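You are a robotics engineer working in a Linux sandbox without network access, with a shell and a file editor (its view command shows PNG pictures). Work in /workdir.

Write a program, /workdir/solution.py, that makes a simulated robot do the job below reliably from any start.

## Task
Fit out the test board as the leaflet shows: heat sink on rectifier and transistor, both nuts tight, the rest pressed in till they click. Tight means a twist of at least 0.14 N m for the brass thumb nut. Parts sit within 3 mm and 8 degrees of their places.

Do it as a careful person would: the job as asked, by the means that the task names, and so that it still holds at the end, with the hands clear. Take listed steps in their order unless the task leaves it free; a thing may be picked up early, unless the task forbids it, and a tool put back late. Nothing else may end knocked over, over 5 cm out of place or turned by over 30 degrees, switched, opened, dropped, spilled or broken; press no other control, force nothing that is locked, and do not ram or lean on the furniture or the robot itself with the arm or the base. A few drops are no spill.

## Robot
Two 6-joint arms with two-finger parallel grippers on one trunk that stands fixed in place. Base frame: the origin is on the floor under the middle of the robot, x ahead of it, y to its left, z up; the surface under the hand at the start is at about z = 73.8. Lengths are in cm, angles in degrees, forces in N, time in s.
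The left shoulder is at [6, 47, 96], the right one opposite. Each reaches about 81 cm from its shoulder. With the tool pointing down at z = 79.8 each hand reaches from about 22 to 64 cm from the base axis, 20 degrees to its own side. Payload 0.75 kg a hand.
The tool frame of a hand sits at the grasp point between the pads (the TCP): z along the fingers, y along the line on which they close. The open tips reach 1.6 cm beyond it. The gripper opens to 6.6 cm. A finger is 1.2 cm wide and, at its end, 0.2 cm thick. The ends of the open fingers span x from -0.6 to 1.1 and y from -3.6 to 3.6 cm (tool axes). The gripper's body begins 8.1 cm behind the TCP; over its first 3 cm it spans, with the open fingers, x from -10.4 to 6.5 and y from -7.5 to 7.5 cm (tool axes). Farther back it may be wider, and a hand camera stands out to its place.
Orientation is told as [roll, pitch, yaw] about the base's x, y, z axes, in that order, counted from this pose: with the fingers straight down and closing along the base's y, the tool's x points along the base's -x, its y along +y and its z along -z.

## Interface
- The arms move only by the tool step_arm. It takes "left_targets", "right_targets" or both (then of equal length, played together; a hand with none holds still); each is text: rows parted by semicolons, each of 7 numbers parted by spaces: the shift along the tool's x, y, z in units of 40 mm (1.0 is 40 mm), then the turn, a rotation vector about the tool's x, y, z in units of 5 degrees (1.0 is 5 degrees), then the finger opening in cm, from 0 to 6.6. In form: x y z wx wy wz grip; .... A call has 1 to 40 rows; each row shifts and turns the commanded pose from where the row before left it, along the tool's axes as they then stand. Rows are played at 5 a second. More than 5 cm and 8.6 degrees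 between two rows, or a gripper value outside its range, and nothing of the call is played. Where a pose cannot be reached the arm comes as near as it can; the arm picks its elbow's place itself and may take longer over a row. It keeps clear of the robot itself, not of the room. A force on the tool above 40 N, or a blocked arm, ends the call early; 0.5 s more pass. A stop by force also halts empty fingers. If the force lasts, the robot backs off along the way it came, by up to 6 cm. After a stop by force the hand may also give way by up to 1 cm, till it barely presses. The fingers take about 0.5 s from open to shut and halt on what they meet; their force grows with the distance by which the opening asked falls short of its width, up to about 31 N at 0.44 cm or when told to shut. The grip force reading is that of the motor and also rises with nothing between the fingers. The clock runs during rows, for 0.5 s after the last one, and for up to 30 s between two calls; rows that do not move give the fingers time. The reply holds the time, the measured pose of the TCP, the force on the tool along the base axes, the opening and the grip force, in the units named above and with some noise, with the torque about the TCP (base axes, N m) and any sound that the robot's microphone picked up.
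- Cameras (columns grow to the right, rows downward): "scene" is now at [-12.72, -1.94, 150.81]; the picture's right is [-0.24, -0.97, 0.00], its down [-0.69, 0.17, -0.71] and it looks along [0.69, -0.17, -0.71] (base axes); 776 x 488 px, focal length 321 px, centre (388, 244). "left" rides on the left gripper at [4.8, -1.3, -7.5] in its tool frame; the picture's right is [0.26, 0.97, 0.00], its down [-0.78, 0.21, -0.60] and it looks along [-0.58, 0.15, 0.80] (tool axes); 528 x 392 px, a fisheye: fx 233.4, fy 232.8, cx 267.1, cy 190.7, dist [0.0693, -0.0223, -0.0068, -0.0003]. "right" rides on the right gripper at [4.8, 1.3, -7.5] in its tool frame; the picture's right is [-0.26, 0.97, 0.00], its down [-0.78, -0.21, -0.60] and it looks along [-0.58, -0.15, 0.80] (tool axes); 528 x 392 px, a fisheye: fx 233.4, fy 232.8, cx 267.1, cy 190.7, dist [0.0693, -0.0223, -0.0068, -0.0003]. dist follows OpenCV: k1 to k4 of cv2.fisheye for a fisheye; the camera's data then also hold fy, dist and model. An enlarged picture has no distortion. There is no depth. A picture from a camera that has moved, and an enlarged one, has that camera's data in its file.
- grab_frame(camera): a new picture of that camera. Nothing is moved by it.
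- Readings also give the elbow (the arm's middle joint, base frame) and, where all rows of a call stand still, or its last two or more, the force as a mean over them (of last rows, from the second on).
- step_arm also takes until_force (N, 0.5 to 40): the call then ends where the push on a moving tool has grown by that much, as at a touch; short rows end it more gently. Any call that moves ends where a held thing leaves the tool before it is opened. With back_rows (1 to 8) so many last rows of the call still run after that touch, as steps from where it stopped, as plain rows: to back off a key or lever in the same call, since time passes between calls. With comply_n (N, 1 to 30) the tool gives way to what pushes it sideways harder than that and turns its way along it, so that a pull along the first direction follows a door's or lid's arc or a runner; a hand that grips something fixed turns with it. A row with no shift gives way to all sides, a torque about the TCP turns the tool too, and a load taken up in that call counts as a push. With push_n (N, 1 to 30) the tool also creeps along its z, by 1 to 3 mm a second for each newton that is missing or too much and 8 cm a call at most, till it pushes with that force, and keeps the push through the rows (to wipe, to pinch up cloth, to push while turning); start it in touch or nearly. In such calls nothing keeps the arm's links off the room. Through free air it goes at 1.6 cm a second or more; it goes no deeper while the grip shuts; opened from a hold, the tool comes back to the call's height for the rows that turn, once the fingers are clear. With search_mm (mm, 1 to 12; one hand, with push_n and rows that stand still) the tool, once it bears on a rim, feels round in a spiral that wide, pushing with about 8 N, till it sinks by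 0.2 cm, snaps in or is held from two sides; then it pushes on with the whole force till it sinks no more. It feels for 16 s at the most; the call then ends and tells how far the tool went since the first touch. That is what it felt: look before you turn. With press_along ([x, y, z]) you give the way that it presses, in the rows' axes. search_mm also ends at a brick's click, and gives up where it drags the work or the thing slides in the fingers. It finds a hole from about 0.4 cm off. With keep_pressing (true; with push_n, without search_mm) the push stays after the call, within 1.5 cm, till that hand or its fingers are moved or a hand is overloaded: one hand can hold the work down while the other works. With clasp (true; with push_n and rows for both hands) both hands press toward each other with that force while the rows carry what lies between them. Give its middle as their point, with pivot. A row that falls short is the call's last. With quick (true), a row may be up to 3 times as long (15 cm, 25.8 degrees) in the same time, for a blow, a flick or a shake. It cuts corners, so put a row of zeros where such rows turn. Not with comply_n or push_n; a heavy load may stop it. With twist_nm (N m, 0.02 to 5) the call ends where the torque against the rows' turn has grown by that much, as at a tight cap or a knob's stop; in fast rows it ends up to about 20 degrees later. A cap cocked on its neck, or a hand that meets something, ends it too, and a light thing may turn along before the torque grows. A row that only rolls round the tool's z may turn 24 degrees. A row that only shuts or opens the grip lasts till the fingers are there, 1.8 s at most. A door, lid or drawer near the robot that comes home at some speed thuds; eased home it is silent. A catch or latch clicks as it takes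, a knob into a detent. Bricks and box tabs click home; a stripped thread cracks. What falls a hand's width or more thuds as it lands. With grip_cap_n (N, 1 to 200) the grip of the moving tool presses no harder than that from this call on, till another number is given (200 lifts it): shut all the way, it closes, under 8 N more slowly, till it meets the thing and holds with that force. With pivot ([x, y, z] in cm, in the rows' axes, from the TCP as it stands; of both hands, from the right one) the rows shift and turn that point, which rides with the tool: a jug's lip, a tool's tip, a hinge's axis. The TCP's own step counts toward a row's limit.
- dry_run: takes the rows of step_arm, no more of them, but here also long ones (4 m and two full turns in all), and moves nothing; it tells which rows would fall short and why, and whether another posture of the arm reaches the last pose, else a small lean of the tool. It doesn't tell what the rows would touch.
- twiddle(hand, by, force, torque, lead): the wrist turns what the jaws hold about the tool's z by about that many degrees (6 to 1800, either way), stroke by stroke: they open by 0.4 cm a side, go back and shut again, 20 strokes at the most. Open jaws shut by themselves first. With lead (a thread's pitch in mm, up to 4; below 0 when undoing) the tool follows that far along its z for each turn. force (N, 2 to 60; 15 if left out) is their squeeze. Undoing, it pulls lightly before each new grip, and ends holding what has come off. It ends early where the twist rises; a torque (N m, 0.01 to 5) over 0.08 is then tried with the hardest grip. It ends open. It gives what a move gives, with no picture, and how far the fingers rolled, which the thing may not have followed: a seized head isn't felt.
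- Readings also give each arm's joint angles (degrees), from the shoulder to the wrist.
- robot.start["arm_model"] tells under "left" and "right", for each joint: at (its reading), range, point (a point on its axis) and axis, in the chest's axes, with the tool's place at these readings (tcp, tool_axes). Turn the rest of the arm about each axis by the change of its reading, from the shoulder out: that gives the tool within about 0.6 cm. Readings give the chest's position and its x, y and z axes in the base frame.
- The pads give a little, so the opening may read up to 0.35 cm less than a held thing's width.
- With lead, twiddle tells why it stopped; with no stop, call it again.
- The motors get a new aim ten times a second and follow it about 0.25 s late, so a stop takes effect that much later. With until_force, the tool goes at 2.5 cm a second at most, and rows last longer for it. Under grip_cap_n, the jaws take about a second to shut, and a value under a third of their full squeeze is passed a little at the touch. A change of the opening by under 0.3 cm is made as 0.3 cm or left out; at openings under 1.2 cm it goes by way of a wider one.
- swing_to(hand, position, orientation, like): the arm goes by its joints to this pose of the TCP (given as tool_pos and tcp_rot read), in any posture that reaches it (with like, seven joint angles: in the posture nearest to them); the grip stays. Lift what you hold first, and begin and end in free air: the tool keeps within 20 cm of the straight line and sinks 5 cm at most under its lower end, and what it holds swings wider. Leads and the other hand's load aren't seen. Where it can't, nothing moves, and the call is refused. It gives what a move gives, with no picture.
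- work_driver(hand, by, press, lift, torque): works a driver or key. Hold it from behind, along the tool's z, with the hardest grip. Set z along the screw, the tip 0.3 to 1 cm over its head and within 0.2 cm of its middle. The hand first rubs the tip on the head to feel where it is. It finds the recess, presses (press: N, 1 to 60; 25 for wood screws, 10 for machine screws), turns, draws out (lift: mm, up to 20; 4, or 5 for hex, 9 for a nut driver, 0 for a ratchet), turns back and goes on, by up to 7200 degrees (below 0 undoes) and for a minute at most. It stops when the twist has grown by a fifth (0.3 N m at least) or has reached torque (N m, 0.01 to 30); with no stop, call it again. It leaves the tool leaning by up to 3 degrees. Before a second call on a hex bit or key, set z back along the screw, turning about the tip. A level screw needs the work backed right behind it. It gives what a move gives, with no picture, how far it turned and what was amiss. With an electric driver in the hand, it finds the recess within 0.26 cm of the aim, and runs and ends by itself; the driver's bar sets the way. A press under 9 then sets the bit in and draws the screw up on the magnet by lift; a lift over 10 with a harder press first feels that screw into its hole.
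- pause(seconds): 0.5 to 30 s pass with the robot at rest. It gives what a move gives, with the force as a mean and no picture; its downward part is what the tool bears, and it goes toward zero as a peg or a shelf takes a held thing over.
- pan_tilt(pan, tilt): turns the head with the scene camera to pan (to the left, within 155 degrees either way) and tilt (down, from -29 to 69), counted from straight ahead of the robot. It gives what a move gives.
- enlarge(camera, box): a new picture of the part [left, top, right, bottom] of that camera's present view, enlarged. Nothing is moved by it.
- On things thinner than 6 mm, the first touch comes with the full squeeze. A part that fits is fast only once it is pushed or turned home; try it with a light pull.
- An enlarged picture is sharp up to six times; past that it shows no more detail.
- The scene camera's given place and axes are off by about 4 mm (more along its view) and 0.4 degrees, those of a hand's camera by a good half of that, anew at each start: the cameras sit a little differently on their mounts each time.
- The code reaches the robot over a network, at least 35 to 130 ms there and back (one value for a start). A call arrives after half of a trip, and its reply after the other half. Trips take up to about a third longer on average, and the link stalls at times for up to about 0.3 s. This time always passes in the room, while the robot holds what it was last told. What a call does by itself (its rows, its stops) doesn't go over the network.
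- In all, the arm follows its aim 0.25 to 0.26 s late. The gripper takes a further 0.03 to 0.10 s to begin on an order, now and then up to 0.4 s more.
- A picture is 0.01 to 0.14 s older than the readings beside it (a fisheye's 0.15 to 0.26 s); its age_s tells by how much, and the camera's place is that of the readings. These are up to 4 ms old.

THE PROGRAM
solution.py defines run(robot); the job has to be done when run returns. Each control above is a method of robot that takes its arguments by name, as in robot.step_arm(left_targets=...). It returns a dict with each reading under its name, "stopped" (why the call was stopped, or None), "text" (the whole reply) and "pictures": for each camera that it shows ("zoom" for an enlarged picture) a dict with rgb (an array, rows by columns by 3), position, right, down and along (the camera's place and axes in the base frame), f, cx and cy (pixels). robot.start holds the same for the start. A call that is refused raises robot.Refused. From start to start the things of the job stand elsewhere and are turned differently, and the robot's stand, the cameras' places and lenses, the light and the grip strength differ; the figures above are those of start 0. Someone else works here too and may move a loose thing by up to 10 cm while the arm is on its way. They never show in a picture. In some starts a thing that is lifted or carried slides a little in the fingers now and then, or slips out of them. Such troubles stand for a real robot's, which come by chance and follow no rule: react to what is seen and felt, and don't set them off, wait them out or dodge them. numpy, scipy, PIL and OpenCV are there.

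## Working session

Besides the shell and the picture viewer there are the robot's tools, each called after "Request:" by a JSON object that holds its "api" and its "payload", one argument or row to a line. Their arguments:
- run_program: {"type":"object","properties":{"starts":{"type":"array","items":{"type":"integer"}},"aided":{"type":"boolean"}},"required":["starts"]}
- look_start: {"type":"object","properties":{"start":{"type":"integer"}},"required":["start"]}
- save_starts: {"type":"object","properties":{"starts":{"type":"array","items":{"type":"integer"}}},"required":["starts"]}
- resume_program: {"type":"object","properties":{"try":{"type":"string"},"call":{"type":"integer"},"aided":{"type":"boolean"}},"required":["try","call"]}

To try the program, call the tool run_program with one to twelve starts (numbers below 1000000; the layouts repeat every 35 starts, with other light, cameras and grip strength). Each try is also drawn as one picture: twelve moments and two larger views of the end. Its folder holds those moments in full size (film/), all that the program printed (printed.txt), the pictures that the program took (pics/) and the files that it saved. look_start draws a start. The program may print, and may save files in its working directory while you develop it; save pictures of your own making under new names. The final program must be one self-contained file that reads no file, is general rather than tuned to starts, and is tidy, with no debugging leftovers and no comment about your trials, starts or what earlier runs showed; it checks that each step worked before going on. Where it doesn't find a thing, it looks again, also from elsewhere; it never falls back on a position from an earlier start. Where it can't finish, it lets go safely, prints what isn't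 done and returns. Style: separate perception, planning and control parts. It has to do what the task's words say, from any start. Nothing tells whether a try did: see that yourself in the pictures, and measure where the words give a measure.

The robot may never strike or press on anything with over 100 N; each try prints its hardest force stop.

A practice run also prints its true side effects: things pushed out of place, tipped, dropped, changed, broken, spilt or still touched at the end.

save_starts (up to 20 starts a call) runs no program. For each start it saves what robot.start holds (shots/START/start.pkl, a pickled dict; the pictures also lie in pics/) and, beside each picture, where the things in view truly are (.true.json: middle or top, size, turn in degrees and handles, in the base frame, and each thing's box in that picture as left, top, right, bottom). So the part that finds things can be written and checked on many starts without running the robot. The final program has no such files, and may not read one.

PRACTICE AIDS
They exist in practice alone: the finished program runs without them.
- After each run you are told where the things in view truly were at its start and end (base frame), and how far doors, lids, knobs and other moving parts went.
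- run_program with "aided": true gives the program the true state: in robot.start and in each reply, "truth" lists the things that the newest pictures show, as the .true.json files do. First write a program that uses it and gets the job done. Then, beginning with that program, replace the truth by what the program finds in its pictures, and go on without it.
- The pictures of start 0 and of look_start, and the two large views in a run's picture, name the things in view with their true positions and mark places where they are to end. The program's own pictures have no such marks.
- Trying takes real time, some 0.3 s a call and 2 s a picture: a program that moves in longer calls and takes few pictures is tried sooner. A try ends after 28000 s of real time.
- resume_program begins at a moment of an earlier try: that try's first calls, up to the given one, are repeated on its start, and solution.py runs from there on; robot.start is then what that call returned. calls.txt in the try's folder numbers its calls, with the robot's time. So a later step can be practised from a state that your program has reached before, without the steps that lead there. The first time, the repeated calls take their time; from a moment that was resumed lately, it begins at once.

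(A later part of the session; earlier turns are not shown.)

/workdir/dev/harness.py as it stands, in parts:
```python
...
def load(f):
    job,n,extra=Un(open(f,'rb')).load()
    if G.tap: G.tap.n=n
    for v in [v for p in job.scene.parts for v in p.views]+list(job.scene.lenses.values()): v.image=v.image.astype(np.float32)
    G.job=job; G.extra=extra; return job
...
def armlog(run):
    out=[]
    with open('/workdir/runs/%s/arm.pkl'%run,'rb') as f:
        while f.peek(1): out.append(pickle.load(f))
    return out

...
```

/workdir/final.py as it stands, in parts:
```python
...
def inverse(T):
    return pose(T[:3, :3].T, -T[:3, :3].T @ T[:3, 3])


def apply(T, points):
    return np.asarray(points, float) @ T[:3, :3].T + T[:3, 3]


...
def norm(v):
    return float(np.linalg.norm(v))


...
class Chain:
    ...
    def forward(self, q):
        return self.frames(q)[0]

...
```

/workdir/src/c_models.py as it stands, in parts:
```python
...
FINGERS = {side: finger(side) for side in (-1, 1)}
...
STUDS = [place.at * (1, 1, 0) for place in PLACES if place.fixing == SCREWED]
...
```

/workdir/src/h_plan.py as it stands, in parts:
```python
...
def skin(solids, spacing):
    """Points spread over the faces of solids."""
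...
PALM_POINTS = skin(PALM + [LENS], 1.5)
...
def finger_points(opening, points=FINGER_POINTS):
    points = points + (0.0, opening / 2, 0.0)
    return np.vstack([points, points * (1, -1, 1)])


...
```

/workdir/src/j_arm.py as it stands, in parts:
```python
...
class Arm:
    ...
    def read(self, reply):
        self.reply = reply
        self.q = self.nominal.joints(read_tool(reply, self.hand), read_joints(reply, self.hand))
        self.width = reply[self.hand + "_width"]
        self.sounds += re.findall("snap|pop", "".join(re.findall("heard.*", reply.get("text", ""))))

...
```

```bash
cd /workdir && cat dev/harness.py; cat dev/x1.py; cat src/m_job.py
```

```text
# ---- development harness
import pickle,os,sys,time,io
np.set_printoptions(suppress=True,linewidth=200,precision=2,floatmode='fixed')
NAMES={'bridge rectifier':'rectifier','power transistor':'transistor','long heat sink':'heat sink','choke coil':'choke','black box capacitor':'black capacitor','grey box capacitor':'grey capacitor','small transformer':'transformer','yellow box capacitor':'yellow capacitor','plug-in relay':'relay','blue can capacitor':'blue can','purple can capacitor':'purple can','fuse carrier':'fuse carrier','control card':'control card','round buzzer':'buzzer','brass thumb nut':'nut'}
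class G: tap=None; job=None; log=None; loud=False; shows=0; stop=None; cpu=time.process_time()
class Tap:
    def __init__(s,robot): s._r=robot; s.start=robot.start; s.Refused=robot.Refused; s.n=0; s.now=robot.start.get('truth') or []; s.clock=0; s.last=robot.start
    def __getattr__(s,name):
        if name.startswith('__'): raise AttributeError(name)
        def call(**kw):
            r=getattr(s._r,name)(**kw); s.n+=1; s.now=r.get('truth') or []
            if 'left_tool_pos' in r:
                s.last=r; s.clock=r['clock']
                ex=[l for l in r['text'].split('\n') if l and not l.startswith(('left_','right_','clock','chest','head','left joints','right joints','stops so far','stopped in'))]
                if ex or r['stopped']: note('  <%s>'%name,r['stopped'] or '',' '.join(ex)[:400])
            return r
        return call
def overlay(view,kind,T):
    im=np.clip(view.image,0,255).astype(np.uint8).copy()
    i,p,a,o=kind.shape.seen_from(apply(inverse(T),view.eye)); w=apply(T,p); w=w[view.shows(w)] if len(w) else w
    for u,v in view.project(w): cv2.circle(im,(int(u*16),int(v*16)),14,(255,0,255),-1,cv2.LINE_AA,4)
    return im
def note(*a,quiet=0,show=None):
    if G.log is None: G.log=open('log.txt','a')
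    n=G.tap.n if G.tap else 0
    line='%d '%n+' '.join(str(x) for x in a if x is not None)
    if show:
        os.makedirs('ov',exist_ok=True); G.shows+=1
        cv2.imwrite('ov/%04d_%d.jpg'%(n,G.shows),overlay(*show)[...,::-1])
    G.log.write(line+'\n'); G.log.flush()
    if G.loud and not quiet: print(line)
def truth(part,place=None):
    if not G.tap: return None
    l=[x for x in G.tap.now if NAMES.get(x['name'])==part.kind.name]
    if not l: return None
    x=min(l,key=lambda x:norm(np.subtract(x['centre'],part.centre))); c=np.array(x['centre'])
    B=G.job.rig.board[:3,3]; B=np.array([round((B[0]-3.3)/5)*5+3.3,round((B[1]-.2)/5)*5+.2,75.56])
    p=min((p for p in PLACES if p.kind is part.kind),key=lambda p:norm(B+[p.at[1],-p.at[0],0]-c))
    return 'true %s yaw %.0f tilt %.0f'%(c-B-[p.at[1],-p.at[0],p.at[2]+part.kind.middle[2]],x['yaw'],x['tilt'])
class Pk(pickle.Pickler):
    def persistent_id(s,o):
        if isinstance(o,Kind): return ('k',o.name)
        if isinstance(o,Place): return ('p',PLACES.index(o))
        if isinstance(o,Tap): return ('r',0)
        if isinstance(o,type) and globals().get(o.__name__) is o and o.__module__==Job.__module__: return ('c',o.__name__)
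    def reducer_override(s,o):
        if type(o).__module__==Job.__module__ and not isinstance(o,type) and hasattr(o,'__dict__') and not callable(o):
            d=dict(o.__dict__)
            if isinstance(o,View): d['image']=np.clip(o.image+0.5,0,255).astype(np.uint8)
            if isinstance(o,Planner): d['known_grasps']={}
            if isinstance(o,Job): d.pop('troubles',0)
            return (object.__new__,(type(o),),d)
        return NotImplemented
class Un(pickle.Unpickler):
    def persistent_load(s,i): return {'k':lambda:KINDS[i[1]],'p':lambda:PLACES[i[1]],'r':lambda:G.tap,'c':lambda:globals()[i[1]]}[i[0]]()
def checkpoint(job,extra=None):
    Pk(open('cp%d.pkl'%G.tap.n,'wb')).dump((job,G.tap.n,extra)); note('CHECKPOINT clock %.0f cpu %.0f'%(G.tap.clock,time.process_time()-G.cpu),[p.kind.name[:5] for p in job.scene.parts if p.place][-2:])
def load(f):
    job,n,extra=Un(open(f,'rb')).load()
    if G.tap: G.tap.n=n
    for v in [v for p in job.scene.parts for v in p.views]+list(job.scene.lenses.values()): v.image=v.image.astype(np.float32)
    G.job=job; G.extra=extra; return job
def begin(robot,state=None):
    G.tap=Tap(robot)
    if isinstance(state,(list,tuple)): state=[s for s in state if s.split('/')[0].split('_')[1]==os.getcwd().split('_')[-1]][0]
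    G.job=load('/workdir/runs/'+state) if state else Job(G.tap)
    upgrade(G.job)
    if state and 'left_tool_pos' in robot.start and max(np.abs(G.job.arms[h].q-read_joints(robot.start,h)).max() for h in HANDS)>1: print('REPLAY DIFFERS'); raise Enough
    return G.job
def upgrade(job):
    if not hasattr(job.scene,'greys'): job.scene.greys={n:np.zeros((0,3)) for n in job.scene.lenses}
    if G.tap: job.troubles=(Mishap,G.tap.Refused,ValueError)
    for o,k,v in [(job,'prepared',True),(job,'checked',False),(job.planner,'failures',{}),(job.worker,'clicked',set()),(job.worker,'jammed',set())]+[(p,'support',0.0) for p in job.scene.parts]+[(a,'calls',50) for a in job.arms.values()]:
        if not hasattr(o,k): setattr(o,k,v)
    for o,k,v in [(p,'leaning',False) for p in job.scene.parts]+[(a,k,v) for a in job.arms.values() for k,v in (('sounds',[]),('astray',False),('play_of_joints',Arm.PLAY.copy()))]:
        if not hasattr(o,k): setattr(o,k,v)
View.cast=np.ones(3)
class Enough(Exception): pass
def on_progress(job):
    checkpoint(job)
    if G.stop and G.stop(job): raise Enough
def on_mishap(job):
    import traceback; e=sys.exc_info()[1]; note('MISHAP',e,[f.name for f in traceback.extract_tb(e.__traceback__)][1:]); checkpoint(job)
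    G.mishaps=getattr(G,'mishaps',0)+1
    if G.mishaps>getattr(G,'max_mishaps',99): raise Enough
def zoom(job,hand,part):
    o='left' if hand=='right' else 'right'
    job.scene.look(o,job.arms[o].tool[:3,3]-UP*30,2); job.scene.look('scene',part.centre,5); job.scene.look(hand,part.centre,4)
_play,_aims=Arm.play,Arm.aims
def _aims2(s,path,loads=None):
    G.path=np.array(path),loads; return _aims(s,path,loads)
def _play2(s,aims,openings=None,**o):
    q0=s.q.copy(); path=getattr(G,'path',None); G.path=None; bias=np.array(s.bias)
    try: _play(s,aims,openings,**o)
    finally:
        with open('arm.pkl','ab') as f: pickle.dump(dict(n=G.tap.n,by=sys._getframe(1).f_code.co_name,hand=s.hand,q0=q0,path=path,cmd=s.nominal.posture(np.array(aims)),q=s.q.copy(),bias=bias,F=s.reply[s.hand+'_ft_force'],M=s.reply[s.hand+'_moment'],w=s.nominal.weight(s.q),tag=getattr(G,'tag',None)),f)
Arm.play,Arm.aims=_play2,_aims2
def armlog(run):
    out=[]
    with open('/workdir/runs/%s/arm.pkl'%run,'rb') as f:
        while f.peek(1): out.append(pickle.load(f))
    return out

def dump(tag,*what):
    if not G.tap: return
    os.makedirs('dump',exist_ok=True); Pk(open('dump/%s%04d.pkl'%(tag,G.tap.n),'wb')).dump((what,G.tap.now))
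_fih,_exa=found_in_hand,Scene.examine
def found_in_hand(view,kind,grip):
    h=G.tap and G.job.worker.hold
    if h: dump('hand',view,kind,grip,h.arm.tool)
    return _fih(view,kind,grip)
def _examine(s,part,view):
    dump('exam',part,view,[(p.kind,p.pose,p.place) for p in s.others(part)],s.rig.board); return _exa(s,part,view)
Scene.examine=_examine
def start_no(): return int(os.getcwd().split('start')[-1])
def start_no(): return int(os.getcwd().split('start')[-1])
def _nutlog(w,tag):
    job=G.job
    if all(job.worker.parked(a) for a in job.arms.values()):
        for o in HANDS: job.scene.look(o,job.arms[o].tool[:3,3]-UP*30,2)
        job.scene.look('scene',w.nut.centre,4); note('NUT',tag,w.place.at[0],'h %.3f'%w.height,truth(w.nut))
_sh,_tn=Wrench.seen_height,Worker.tighten_nuts
def _sh2(s):
    h=_sh(s); _nutlog(s,'seen'); return h
def _tn2(s):
    _tn(s); s.clear_view()
    for w in s.wrenches.values(): _nutlog(w,'tight')
Wrench.seen_height,Worker.tighten_nuts=_sh2,_tn2
def run(robot):
    G.views=[]; G.max_mishaps=8
    if 35<=start_no()<350: Worker.tighten_nuts=lambda s:setattr(s,'nuts_tight',True)
    try:
        job=begin(robot); job.build(); print('checked',job.checked)
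    except Enough as e: print('end',e)
    checkpoint(job,G.views)


# =============================================================================================
# The job
# =============================================================================================

class Job:
    """Works through the leaflet, and gets over mishaps by looking again and trying anew."""

    TRIES_IN_A_ROW, TRIES_IN_ALL = 15, 60

    def __init__(self, robot):
        self.troubles = (Mishap, robot.Refused, ValueError, IndexError)
        self.rig = Rig(robot.start)
        self.arms = {hand: Arm(robot, self.rig, hand) for hand in HANDS}
        self.scene = Scene(robot, self.rig, self.arms)
        self.planner = Planner(self.rig)
        self.worker = Worker(self.rig, self.arms, self.scene, self.planner)
        self.prepared = self.checked = False

    def prepare(self):
        """Clears the view, finds the board, calibrates both arms against it and finds the parts."""
        for hand, arm in self.arms.items():
            arm.swing(arm.chain.posture(Worker.PARKING[hand]))
        self.scene.find_board()
        for hand, arm in self.arms.items():
            seen = 0
            for q in self.planner.board_views(hand):
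                self.worker.travel(arm, q)
                seen += self.scene.sight_board(hand)
            if seen < 2:
                raise Mishap(f"the {hand} hand's camera doesn't show the board")
        self.survey()
        self.prepared = True

    def survey(self):
        self.worker.clear_view()
        pictures = self.scene.overview()
        self.scene.survey(pictures)
        if self.scene.missing():
            self.scene.search(pictures, anyhow=True)
        note("survey: missing", [kind.name for kind in self.scene.missing()])  #DEV

    def searches(self):
        """Looks for the missing parts ever more thoroughly, and yields before and after each look."""
        yield
        for _ in range(2):
            self.survey()
            yield
        for point in self.scene.scan_points():
            with contextlib.suppress(Unreachable):
                self.scene.search([Features(self.worker.close_look(point, 18.0), point)], anyhow=True)
                yield

    def choice(self, place):
        """The loose part that is meant for a place; of two of a kind, the left one goes to the left place."""
        parts = sorted(self.scene.loose(place.kind), key=lambda part: -part.centre[1])
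        rank = sum(other.kind is place.kind and other.at[0] < place.at[0] for other in self.scene.open_places())
        there = [part for part in parts if norm(part.centre - apply(self.rig.board, place.at)) < 2.0]
        return there[0] if there else parts[min(rank, len(parts) - 1)]

    def part_for(self, place):
        """A loose part for a place, which a close look has borne out."""
        for _ in self.searches():
            while self.scene.loose(place.kind):
                with contextlib.suppress(NotThere):
                    part = self.choice(place)
                    self.worker.inspect(part)
                    return part
        self.scene.refuted.clear()
        raise Mishap(f"no {place.kind.name} is found")

    def bring(self, place):
        """Takes a part to a place, regrasping it on the table as needed, and fixes it there."""
        worker, part = self.worker, self.part_for(place)
        fix = {LAID: worker.lay, SCREWED: worker.screw, CLICKED: worker.click}[place.fixing]
        for _ in range(9):
            worker.inspect(part)
            if worker.fix_as_it_sits(part, place):
                break
            transfer = self.planner.first_transfer(part, place, self.scene.others(part))
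            if not transfer:
                worker.drag(part)
            elif worker.pick(part, transfer):
                if transfer.final:
                    fix(place, inverse(self.rig.board) @ transfer.end)
                    break
                worker.put_down(transfer.end)
        else:
            raise Mishap(f"the {place.kind.name} keeps lying wrong")
        part.place = place

    def free_hands(self):
        """Sets down what is still held, and takes both arms out of the way."""
        worker, hold = self.worker, self.worker.hold
        if hold and not hold.renew():
            worker.hold = None
            self.scene.forget(hold.part)
        for arm in self.arms.values():
            if arm.astray and not (worker.hold and hold.arm is arm):
                arm.set_fingers(min(max(arm.width + 0.8, 3.0), FULL_OPENING), grip_cap_n=Worker.FULL_GRIP)
            arm.regain()
        if worker.hold:
            worker.set_aside()
        worker.clear_view()

    def recover(self):
        """Frees the hands after a mishap, notes where they were, and looks at the board and the table anew."""
        for hand, arm in self.arms.items():
            if not self.worker.parked(arm):
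                self.planner.failures.setdefault(hand, []).append(arm.tool)
        self.free_hands()
        self.scene.review()
        self.survey()

    def advance(self):
        """Does the next thing that the leaflet asks for; at the end, looks whether all is still in place."""
        places = self.scene.open_places()
        step = [place for place in places if place.step == places[0].step]
        if not self.prepared:
            self.prepare()
        elif (not step or step[0].fixing == CLICKED) and not self.worker.nuts_tight:
            self.worker.tighten_nuts()
        elif step:
            self.bring(self.planner.next_place(step, [part for part in self.scene.parts if part.place]))
        else:
            self.worker.clear_view()
            self.scene.review()
            self.checked = not self.scene.open_places()

    def build(self):
        in_a_row = in_all = 0
        while not self.checked and in_a_row < self.TRIES_IN_A_ROW and in_all < self.TRIES_IN_ALL:
            try:
                if in_a_row and self.prepared:
                    self.recover()
                self.advance()
                in_a_row, self.planner.failures = 0, {}
                on_progress(self)  #DEV
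            except self.troubles as trouble:
                in_a_row, in_all = in_a_row + 1, in_all + 1
                print("Trouble:", trouble)
                on_mishap(self)  #DEV

    def give_up(self):
        """Lets go safely and tells what isn't done."""
        for _ in range(2 * self.prepared):
            try:
                self.free_hands()
            except self.troubles as trouble:
                print("Trouble:", trouble)
        undone = [f"{place.kind.name} not in place" for place in self.scene.open_places()]
        undone += ["nuts not tight"] * (not self.worker.nuts_tight)
        print("Not done:", ", ".join(undone) or "the last check of the board")


def run(robot):
    job = Job(robot)
    job.build()
    if job.checked:
        print("The board is fitted out.")
    else:
        job.give_up()
```

```bash
cd /workdir && d=runs/049_start459; ls $d; grep -v -E "^[0-9]+ +<" $d/log.txt | cut -c1-200 | awk '$1>=150 && $1<=230' | head -70
```

```text
arm.pkl
calls.txt
cp193.pkl
cp46.pkl
cp640.pkl
cp701.pkl
cp745.pkl
cp886.pkl
dump
film
film.png
log.txt
ov
pics
printed.txt
solution.py
152 in hand [-0.00 -0.03 -0.12  0.02 -0.05  0.07] sup 0.98 len 7.3
154 in hand [-0.04 -0.02  0.05  0.05  0.09 -0.05] sup 0.97 len 7.3
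155   board left [ 0.03  0.10 -0.06 -0.04  0.02 -0.17] sup 0.98 len 10
155   board scene [-0.00 -0.00 -0.00  0.05  0.02 -0.01] sup 0.91 len 104
155 on board rectifier [-0.02 -0.03  0.15 -0.28  0.09 -0.13] sd [0.05 0.03 0.10] sup 0.98 len 7.3 true [ 0.20 -0.30  1.24] yaw 180 tilt 1
156  rim [ 0.00 -0.45] -> [ 0.08 -0.19] z -0.19 true [ 0.10 -0.70  0.44] yaw 180 tilt 1
157  peck [0.00 0.00] -> [-0.08  0.05] drop 0.35 true [ 0.00 -0.00  0.04] yaw -180 tilt 0
158  sink 2.5 [ 0.09 -0.05  0.03 -0.16 -0.25  0.10] [] true [ 0.00 -0.00  0.04] yaw -180 tilt 1
158 TRIAL rectifier B1 true [ 0.00 -0.00  0.04] yaw -180 tilt 1
161 in hand [ 0.00 -0.00 -0.13  0.01 -0.03  0.14] sup 0.99 len 7.3
163 in hand [-0.02 -0.02  0.03  0.02  0.03 -0.15] sup 0.97 len 7.3
164   board left [-0.00  0.10 -0.08 -0.06 -0.00 -0.18] sup 0.98 len 14
164   board scene [ 0.03  0.01 -0.04  0.07 -0.05  0.00] sup 0.97 len 103
164 on board rectifier [-0.00 -0.02  0.21  0.01  0.23 -0.31] sd [0.04 0.03 0.10] sup 0.98 len 7.3 true [-0.10 -0.20  1.24] yaw -180 tilt 0
165  rim [ 0.01 -0.45] -> [ 0.12 -0.17] z -0.10 true [ 0.10 -0.60  0.34] yaw -180 tilt 1
166  peck [0.00 0.00] -> [0.01 0.04] drop 0.34 true [ 0.00 -0.00  0.04] yaw 180 tilt 0
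167  sink 2.5 [ 0.06 -0.07  0.01  0.05  0.14  0.02] [] true [ 0.00 -0.10  0.04] yaw -180 tilt 0
167 TRIAL rectifier C1 true [ 0.00 -0.10  0.04] yaw -180 tilt 0
170 in hand [-0.01 -0.02  0.02  0.04  0.04 -0.05] sup 0.97 len 7.3
172 in hand [-0.04 -0.02  0.06  0.01  0.10 -0.09] sup 0.97 len 7.3
173   board left [ 0.05  0.12 -0.15 -0.06  0.03 -0.24] sup 0.98 len 14
173   board scene [ 0.03  0.01 -0.04  0.07 -0.05  0.00] sup 0.97 len 104
173 on board rectifier [-0.01 -0.02  0.18 -0.13 -0.02 -0.11] sd [0.04 0.03 0.09] sup 0.98 len 7.3 true [ 0.00 -0.30  1.14] yaw 180 tilt 0
174  rim [ 0.00 -0.45] -> [ 0.16 -0.17] z -0.08 true [ 0.20 -0.60  0.44] yaw 180 tilt 1
175  peck [0.00 0.00] -> [-0.06  0.01] drop 0.34 true [ 0.00 -0.00  0.04] yaw 180 tilt 0
176  sink 2.5 [ 0.05 -0.03  0.00  0.18  0.21  0.23] [] true [ 0.00 -0.00  0.04] yaw 180 tilt 0
176 TRIAL rectifier D1 true [ 0.00 -0.00  0.04] yaw 180 tilt 0
179 in hand [ 0.00 -0.00 -0.13  0.01 -0.03  0.16] sup 0.99 len 7.3
181 in hand [-0.02 -0.02  0.03  0.02  0.03 -0.07] sup 0.97 len 7.3
182   board left [ 0.02  0.10 -0.07 -0.05 -0.01 -0.14] sup 0.98 len 14
182   board scene [ 0.02 -0.00 -0.02  0.05  0.02 -0.01] sup 0.90 len 99
182 on board rectifier [-0.01 -0.03  0.17 -0.15  0.03 -0.26] sd [0.04 0.03 0.09] sup 0.98 len 7.3 true [-0.10 -0.20  1.04] yaw -180 tilt 0
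183  rim [ 0.01 -0.45] -> [ 0.20 -0.20] z -0.14 true [ 0.20 -0.60  0.44] yaw -180 tilt 1
184  peck [0.00 0.00] -> [-0.03  0.02] drop 0.34 true [ 0.00 -0.00  0.04] yaw -180 tilt 0
185  sink 2.5 [ 0.04 -0.02  0.02 -0.01 -0.13 -0.14] [] true [ 0.00 -0.00  0.04] yaw 180 tilt 0
189   board left [ 0.04  0.11 -0.09 -0.20 -0.12 -0.12] sup 0.98 len 31
193   board scene [-0.00 -0.00 -0.00  0.05  0.03  0.01] sup 0.90 len 125
193   board part rectifier [ 0.00  0.02  0.01  1.33 -0.60  0.48] sd [0.03 0.03 0.04] sup 0.98 len 17.5 true [ 0.00 -0.00  0.04] yaw 180 tilt 0
193   board part rectifier [-0.06  0.04  0.00 -0.47  0.59  0.47] sd [0.03 0.04 0.06] sup 0.72 len 25.6 true [ 0.00 -0.00  0.04] yaw 180 tilt 0
193   board part rectifier [-0.04 -0.05 -0.02  1.40 -0.11  1.42] sd [0.03 0.03 0.06] sup 0.84 len 22.7 true [ 0.00 -0.00  0.04] yaw 180 tilt 0
193   board part rectifier [ 0.02  0.03 -0.12  0.04 -1.47 -0.55] sd [0.03 0.03 0.05] sup 0.89 len 18.0 true [ 0.00 -0.00  0.04] yaw 180 tilt 0
193   board part rectifier [-0.03  0.09  0.00  1.87 -0.48 -0.17] sd [0.03 0.03 0.03] sup 0.88 len 22.3 true [ 0.00 -0.00  0.04] yaw 180 tilt 0
193 in place? rectifier 0 [0.98 0.72 0.84 0.89 0.88] [0.91 0.57 0.71 0.68 0.73] [ 0.00  0.02  0.01  1.33 -0.60  0.48] true [ 0.00 -0.00  0.04] yaw 180 tilt 0
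193 CHECKPOINT clock 404 cpu 39 ['recti']
195 examine transistor merit 0.72 sup 0.93 sure 1.0 [-0.29 -0.05 -0.11] back 0.00 0.48
195   flat 0.93 tilt 1.8 False true [-9.90 24.70 -1.76] yaw -62 tilt 0
195 plan transistor left final cost 2.4 w 3.6 lean 35 35 room 22 10
197 examine transistor merit 0.76 sup 0.99 sure 1.0 [ 0.08  0.04 -0.03] back 0.94 
197   flat 0.99 tilt 1.9 False true [-9.90 24.70 -1.76] yaw -62 tilt 0
199 arrive [-0.03  0.03 -0.06] [-0.06  0.14 -0.28]
200 width 8.0 3.55 3.6 7.6
201 width 200.0 3.48 3.6 32.5
203 in hand [ 0.12 -0.01 -0.06 -0.00 -0.23 -0.10] sup 0.99 len 8.7
205 in hand [ 0.08 -0.01 -0.08  0.03 -0.24 -0.18] sup 0.98 len 8.5
206   board left [ 0.09  0.15  0.01 -0.08  0.06  0.12] sup 0.96 len 14
206   board scene [ 0.03  0.02 -0.04  0.04  0.03  0.01] sup 0.86 len 74
206 on board transistor [-0.01  0.04  0.04 -0.17 -0.01 -0.04] sd [0.04 0.02 0.09] sup 0.99 len 8.7 true [ 0.00 -0.30  1.44] yaw -90 tilt 0
207  rim [ 0.00 -0.45] -> [ 0.07 -0.11] z -0.25 true [ 0.00 -0.50  0.44] yaw -90 tilt 0
208  rim [ 0.00 -0.45] -> [0.18 0.09] z -0.24 true [ 0.10 -0.30  0.44] yaw -89 tilt 0
209  peck [0.00 0.00] -> [0.13 0.07] drop 0.03 true [0.10 0.10 0.34] yaw -90 tilt 1
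210  peck [ 0.00 -0.04] -> [-0.02 -0.23] drop 0.04 true [-0.10 -0.20  0.34] yaw -90 tilt 1
211  peck [0.00 0.00] -> [-0.01 -0.06] drop 0.05 true [0.00 0.00 0.34] yaw -90 tilt 0
212  peck [-0.04  0.04] -> [-0.03 -0.05] drop 0.07 true [-0.10  0.00  0.34] yaw -90 tilt 1
213  peck [-0.04  0.08] -> [0.03 0.17] drop 0.00 true [0.00 0.20 0.44] yaw -90 tilt 1
214  peck [ 0.12 -0.08] -> [ 0.11 -0.08] drop 0.06 true [0.10 0.00 0.34] yaw -90 tilt 1
216 in hand [ 0.08 -0.01 -0.08  0.01 -0.26 -0.09] sup 0.98 len 8.5
217   board left [ 0.09  0.10  0.00 -0.00  0.00 -0.03] sup 0.98 len 9
217   board scene [ 0.01 -0.01 -0.01  0.04  0.04 -0.01] sup 0.86 len 74
217 on board transistor [ 0.01 -0.01  0.19 -0.30 -0.08  0.07] sd [0.04 0.02 0.09] sup 0.99 len 8.6 true [0.00 0.00 1.44] yaw -90 tilt 1
218  rim [ 0.01 -0.45] -> [ 0.04 -0.12] z -0.08 true [ 0.00 -0.60  0.44] yaw -90 tilt 1
```

```bash
cd /workdir && cat dev/lib.py | head -40; cat dev/r5.py; ls runs/049_start459/film runs/049_start459/dump | head -40; sed -n 205,215p runs/049_start459/calls.txt | cut -c1-200
```

```text
import glob,os,pickle,json,time
for _f in sorted(glob.glob("/workdir/src/*.py"))+["/workdir/dev/harness.py"]:
    exec(compile(open(_f).read(),_f,'exec'))
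np.set_printoptions(suppress=True,linewidth=200)
def draw(view,items,sc=2,crop=None):
    im=cv2.resize(np.clip(view.image,0,255).astype(np.uint8),None,fx=sc,fy=sc,interpolation=cv2.INTER_CUBIC)
    for shape,T,col in items:
        i,p,a,o=shape.seen_from(apply(inverse(T),view.eye))
        w=apply(T,p); w=w[view.shows(w)] if len(w) else w
        for u,v in (view.project(w)+0.5)*sc-0.5: cv2.circle(im,(int(u*16),int(v*16)),12,col,-1,cv2.LINE_AA,4)
    return im
def savim(im,f='/workdir/pics/m.png'): cv2.imwrite(f,np.ascontiguousarray(im[...,::-1]))
def tile(ims,cols,size=None):
    if size: ims=[cv2.resize(m,size,interpolation=cv2.INTER_AREA) for m in ims]
    h=max(m.shape[0] for m in ims); w=max(m.shape[1] for m in ims)
    W=np.zeros((h*((len(ims)+cols-1)//cols),w*cols,3),np.uint8)
    for i,m in enumerate(ims): W[(i//cols)*h:(i//cols)*h+m.shape[0],(i%cols)*w:(i%cols)*w+m.shape[1]]=m
    return W
def Q(r,h): return np.delete(np.array(r[h+'_joint angles'],float),2)
NAMES={'bridge rectifier':'rectifier','power transistor':'transistor','long heat sink':'heat sink','choke coil':'choke','black box capacitor':'black capacitor','grey box capacitor':'grey capacitor','small transformer':'transformer','yellow box capacitor':'yellow capacitor','plug-in relay':'relay','blue can capacitor':'blue can','purple can capacitor':'purple can','fuse carrier':'fuse carrier','control card':'control card','round buzzer':'buzzer','brass thumb nut':'nut'}
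def true_pose(x,sign=1):
    k=KINDS[NAMES[x['name']]]; R=turn('z',x['yaw'])@turn('x',sign*x['tilt'])
    return k,pose(R,np.array(x['centre'])-R@k.middle)
def loadrig(s):
    rig=Rig(pickle.load(open(f'/workdir/shots/{s}/start.pkl','rb'))); rig.errors,rig.first_guess=pickle.load(open(f'/workdir/dev/rig{s}.pkl','rb'))
    rig.errors=np.r_[rig.errors,np.zeros(42-len(rig.errors))]; rig.correct_chains()
    return rig
STARTS=[0,1,2,3,7,8,10,11,14,16]
def loadrun(d,cp='cal2'):
    c=pickle.load(open(f'/workdir/runs/{d}/{cp}.pkl','rb')); rig=Rig(c['start']); rig.errors,rig.first_guess,rig.sightings=c['rig']
    rig.errors=np.r_[rig.errors,np.zeros(42-len(rig.errors))]; rig.correct_chains()
    return rig,c
def mkview(rig,rec):
    tag,h,pic,q,w,now=rec; v=rig.view(pic,h,q)
    if h!='scene':
        T=rig.chains[h].forward(v.reading); v.blockers=[(T@pose(None,[0,k*w/2,0]),FINGERS[k],.12) for k in (1,-1)]
    return v
def loadviews(d): return pickle.load(open(f'/workdir/runs/{d}/views.pkl','rb'))
def plot(X,Y,title='',size=(700,260),lim=None):
    X=np.array(X,float); Y=np.array(Y,float).reshape(len(X),-1); im=np.full((size[1],size[0],3),255,np.uint8)
exec(open('/workdir/dev/lib.py').read())
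import sys
os.chdir('/tmp'); out=[]
def note(*a,**k): out.append(' '.join(map(str,a[2:])))
for s in map(int,sys.argv[1:]):
    st=pickle.load(open(f'/workdir/shots/{s}/start.pkl','rb')); rig=Rig(st)
    rig.first_guess=true_board(s)
    tr={}
    for c in ('scene','left','right'):
        for x in json.load(open(f'/workdir/shots/{s}/pics/000_{c}.true.json'))['things']: tr[x['name'],tuple(x['centre'])]=x
    parts=[Part(*true_pose(x)) for x in tr.values() if x['name'] in NAMES]
    for p in parts: p.pose=p.kind.levelled(p.pose)
    pl=Planner(rig); print(s,rig.board[:3,3]); todo=list(PLACES)
    while todo:
        t=time.time(); place=pl.next_place([p for p in todo if p.step==todo[0].step],[p for p in parts if p.place]); todo.remove(place); t1=time.time()-t
        c=[p for p in parts if p.kind is place.kind and not p.place]; goal=rig.board@place.pose
        if not c: parts.append(Part(place.kind,goal)); parts[-1].place=place; continue
        p=c[0]; out.clear(); t=time.time()
        for n in range(4):
            x=pl.first_transfer(p,place,[o for o in parts if o is not p])
            if not x: out.append('NONE'); pickle.dump((p.pose,[(o.kind.name,o.pose) for o in parts if o is not p],goal),open(f'/tmp/none_{s}_{p.kind.name[:4]}.pkl','wb')); break
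            p.pose=x.end
            if x.final: break
        p.pose=goal; p.place=place
        print('  ',place.kind.name[:9].ljust(9),'%.1f+%.1fs'%(t1,time.time()-t),' | '.join(out))
import resource; print('RSS MB',resource.getrusage(resource.RUSAGE_SELF).ru_maxrss/1024)
runs/049_start459/dump:
exam0048.pkl
exam0050.pkl
exam0061.pkl
exam0065.pkl
exam0195.pkl
exam0197.pkl
exam0651.pkl
exam0664.pkl
exam0711.pkl
exam0724.pkl
exam0747.pkl
exam0750.pkl
exam0753.pkl
exam0755.pkl
hand0056.pkl
hand0070.pkl
hand0072.pkl
hand0079.pkl
hand0081.pkl
hand0088.pkl
hand0090.pkl
hand0097.pkl
hand0099.pkl
hand0106.pkl
hand0108.pkl
hand0115.pkl
hand0117.pkl
hand0124.pkl
hand0126.pkl
hand0133.pkl
hand0135.pkl
hand0142.pkl
hand0144.pkl
hand0152.pkl
hand0154.pkl
hand0161.pkl
hand0163.pkl
hand0170.pkl
hand0172.pkl
205 430.2 s enlarge
206 430.3 s enlarge
207 433.6 s step_arm
208 436.8 s step_arm
209 440.2 s step_arm
210 443.3 s step_arm
211 446.4 s step_arm
212 449.6 s step_arm
213 452.8 s step_arm
214 455.9 s step_arm
215 457.7 s step_arm
```

View /workdir/runs/049_start459/film.png

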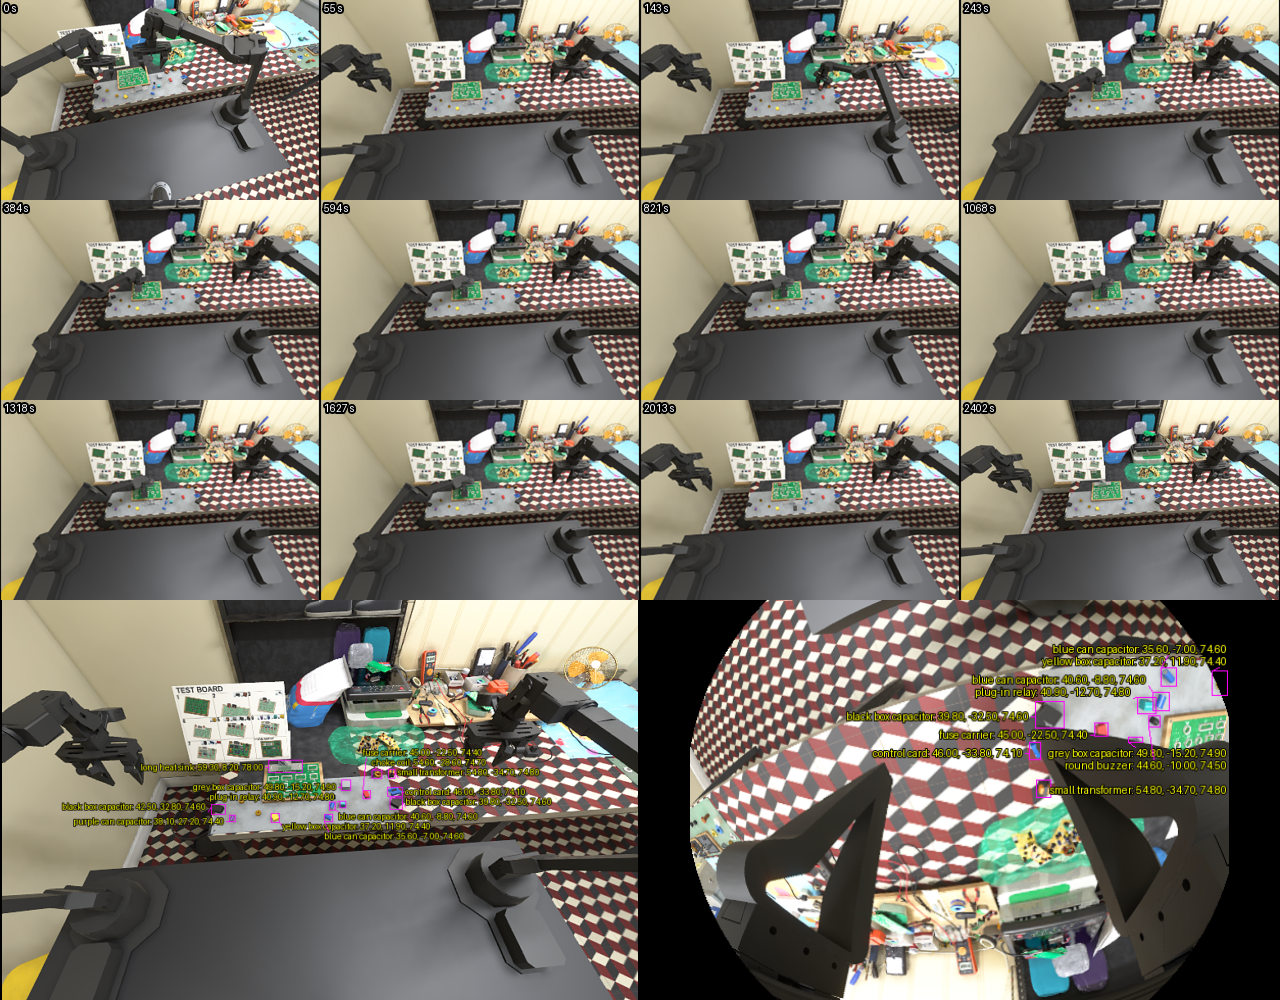

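```bash
cd /workdir && cat > dev/t1.py <<'E'
exec(open('/workdir/dev/lib.py').read())
import sys
run='049_start459'
job=load('/workdir/runs/%s/cp193.pkl'%run)
A=armlog(run)
B=job.rig.board
for n in (211,212,214):
    a=[x for x in A if x['n']==n][-1]
    T=job.rig.chains[a['hand']].forward(a['q']); L=inverse(B)@T
    print(n,a['hand'],'tool in board',L[:3,3],'axes z',L[:3,2],'y',L[:3,1],'x',L[:3,0],'F',a['F'],'M',a['M'],'q',a['q'])
    pts=apply(L,finger_points(3.6,skin(FINGERS[1],0.1)))
    for s in STUDS:
        d=np.linalg.norm(pts[:,:2]-s[:2],axis=1)-0.25; dz=pts[:,2]-2.6
        dist=np.where(dz>0,np.hypot(np.maximum(d,0),dz),d); i=dist.argmin(); print('  stud',s[0],dist.min(),pts[i])
    print('  lowest finger',pts[pts[:,2].argmin()], 'palm low',apply(L,PALM_POINTS)[:,2].min())
E
OMP_NUM_THREADS=1 python3 dev/t1.py; grep -v -E "^[0-9]+ +<" runs/049_start459/log.txt | cut -c1-170 | awk '$1>=640 && $1<=745' | grep -E "plan|peck|  on|sink|in hand|rim" | head -50
```

```text
211 left tool in board [-1.09  4.97  1.81] axes z [-0.00  0.58 -0.81] y [1.00 0.00 0.00] x [-0.00  0.81  0.58] F [-0.7, 0.5, 2.6] M [0.08, 0.06, -0.01] q [  45.43   60.00   53.33  -33.77   41.93 -112.22]
  stud -8.6 4.32176679399929 [-4.32  5.09  3.89]
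  stud 2.6 0.767569748919345 [1.62 5.75 2.69]
  lowest finger [-3.07  5.77  0.41] palm low 3.4843883382338046
212 left tool in board [-1.10  4.94  1.79] axes z [ 0.00  0.58 -0.81] y [1.00 0.00 0.01] x [-0.01  0.81  0.58] F [-6.7, 6.3, 3.0] M [-0.09, -0.09, -0.05] q [  45.44   59.78   53.92  -34.17   41.42 -111.49]
  stud -8.6 4.2936416876318235 [-4.35  5.04  3.86]
  stud 2.6 0.7977639901699065 [1.60 5.72 2.69]
  lowest finger [-3.08  5.74  0.39] palm low 3.4015445612329462
214 left tool in board [-1.07  5.09  1.80] axes z [ 0.00  0.59 -0.81] y [1.00 0.00 0.00] x [-0.00  0.81  0.59] F [-1.4, 2.4, 4.2] M [0.1, 0.06, -0.04] q [  45.37   60.11   53.23  -33.99   41.71 -112.07]
  stud -8.6 4.30399931922902 [-4.34  5.06  3.88]
  stud 2.6 0.725900721501811 [1.73 5.71 2.88]
  lowest finger [-3.05  5.89  0.40] palm low 3.4132947993418603
640   on C [ 0.60 -0.57] drop -0.04 true [ 0.50 -0.60  0.44] yaw -90 tilt 0
643 in hand [ 0.08 -0.01 -0.08  0.05 -0.31 -0.33] sup 0.96 len 8.6
646 in hand [ 0.09 -0.01 -0.12  0.02 -0.28 -0.21] sup 1.00 len 8.6
662 seen heat sink [41.85  2.25 74.88] 0.56 4.5
662 plan transistor left final cost 2.6 w 3.6 lean 35 35 room 17 9
669 in hand [ 0.02 -0.00 -0.01 -0.02  0.19  0.21] sup 0.98 len 12.2
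671 in hand [ 0.02 -0.00 -0.00 -0.02  0.16  0.20] sup 0.98 len 12.2
673  rim [-0.01  0.45] -> [ 0.28 -0.04] z -0.06 true [0.20 0.40 0.44] yaw -90 tilt 1
674  peck [0.00 0.00] -> [-0.08 -0.23] drop -0.03 true [-0.20 -0.20  0.44] yaw -90 tilt 2
675   on C [ 0.10 -0.05] drop 0.15 true [0.00 0.00 0.24] yaw -90 tilt 1
676  peck [-0.08  0.00] -> [-0.26 -0.42] drop -0.02 true [-0.40 -0.40  0.44] yaw -90 tilt 1
677   on C [-0.09 -0.42] drop -0.06 true [-0.20 -0.40  0.44] yaw -90 tilt 1
678  peck [-0.08  0.00] -> [ 0.13 -0.08] drop 0.18 true [0.00 0.00 0.24] yaw -90 tilt 1
679   on C [ 0.17 -0.07] drop 0.16 true [0.00 0.00 0.24] yaw -90 tilt 1
680  peck [-0.08  0.00] -> [-0.28 -0.48] drop -0.02 true [-0.40 -0.40  0.44] yaw -90 tilt 1
681   on C [-0.01 -0.41] drop -0.02 true [-0.20 -0.40  0.44] yaw -90 tilt 1
682  peck [-0.08  0.00] -> [ 0.09 -0.01] drop 0.16 true [0.00 0.00 0.24] yaw -90 tilt 1
683   on C [ 0.11 -0.04] drop 0.17 true [0.00 0.00 0.24] yaw -90 tilt 1
684  peck [-0.12  0.00] -> [-0.11 -0.52] drop -0.04 true [-0.20 -0.50  0.44] yaw -90 tilt 1
685   on C [-0.01 -0.49] drop -0.00 true [-0.20 -0.50  0.44] yaw -90 tilt 1
687 in hand [ 0.02 -0.00 -0.00 -0.02  0.22  0.13] sup 0.98 len 12.1
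689  rim [-0.01  0.45] -> [ 0.31 -0.10] z -0.05 true [0.30 0.40 0.44] yaw -89 tilt 1
690  peck [0.00 0.00] -> [-0.03 -0.33] drop -0.00 true [-0.10 -0.30  0.44] yaw -90 tilt 1
691   on C [ 0.10 -0.53] drop -0.00 true [ 0.00 -0.50  0.44] yaw -90 tilt 1
692  peck [0.00 0.00] -> [ 0.09 -0.11] drop 0.14 true [ 0.00 -0.10  0.34] yaw -90 tilt 1
693   on C [ 0.09 -0.07] drop 0.20 true [0.00 0.00 0.24] yaw -90 tilt 1
694  peck [-0.08  0.00] -> [-0.13 -0.56] drop -0.00 true [-0.20 -0.50  0.44] yaw -90 tilt 1
695   on C [ 0.06 -0.73] drop 0.02 true [ 0.00 -0.70  0.44] yaw -90 tilt 1
696  peck [-0.08  0.00] -> [-0.00 -0.12] drop 0.12 true [-0.10 -0.10  0.24] yaw -90 tilt 1
697   on C [ 0.11 -0.09] drop 0.17 true [ 0.00 -0.10  0.24] yaw -90 tilt 1
698  peck [-0.08  0.00] -> [-0.17 -0.65] drop -0.02 true [-0.20 -0.60  0.44] yaw -90 tilt 1
699   on C [-0.10 -0.68] drop -0.01 true [-0.20 -0.60  0.44] yaw -90 tilt 1
700  peck [-0.08  0.00] -> [ 0.02 -0.08] drop 0.17 true [0.00 0.00 0.24] yaw -90 tilt 1
701   on C [ 0.08 -0.09] drop 0.15 true [0.00 0.00 0.24] yaw -90 tilt 1
704 in hand [ 0.02 -0.00 -0.00 -0.00  0.24  0.10] sup 0.98 len 12.2
706 in hand [ 0.04 -0.00 -0.01 -0.01  0.00  0.09] sup 1.00 len 12.4
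722 seen heat sink [41.85  2.25 74.87] 0.55 4.5
722 plan transistor left final cost 3.4 w 3.6 lean 30 30 room 18 8
731 in hand [ 0.02 -0.01  0.05 -0.03 -0.02  0.18] sup 0.99 len 8.0
733 in hand [ 0.04  0.00  0.02 -0.05  0.01  0.27] sup 0.99 len 8.0
735  rim [ 0.00 -0.45] -> [ 0.20 -0.14] z -0.12 true [ 0.20 -0.50  0.44] yaw -90 tilt 1
736  peck [0.00 0.00] -> [0.17 0.18] drop -0.04 true [0.20 0.20 0.44] yaw -90 tilt 1
737   on C [-0.01  0.02] drop 0.31 true [0.00 0.00 0.04] yaw -90 tilt 1
738  sink 2.5 [ 0.02 -0.09 -0.03  0.04 -0.12 -0.11] [] true [0.00 0.00 0.04] yaw -90 tilt 1
```

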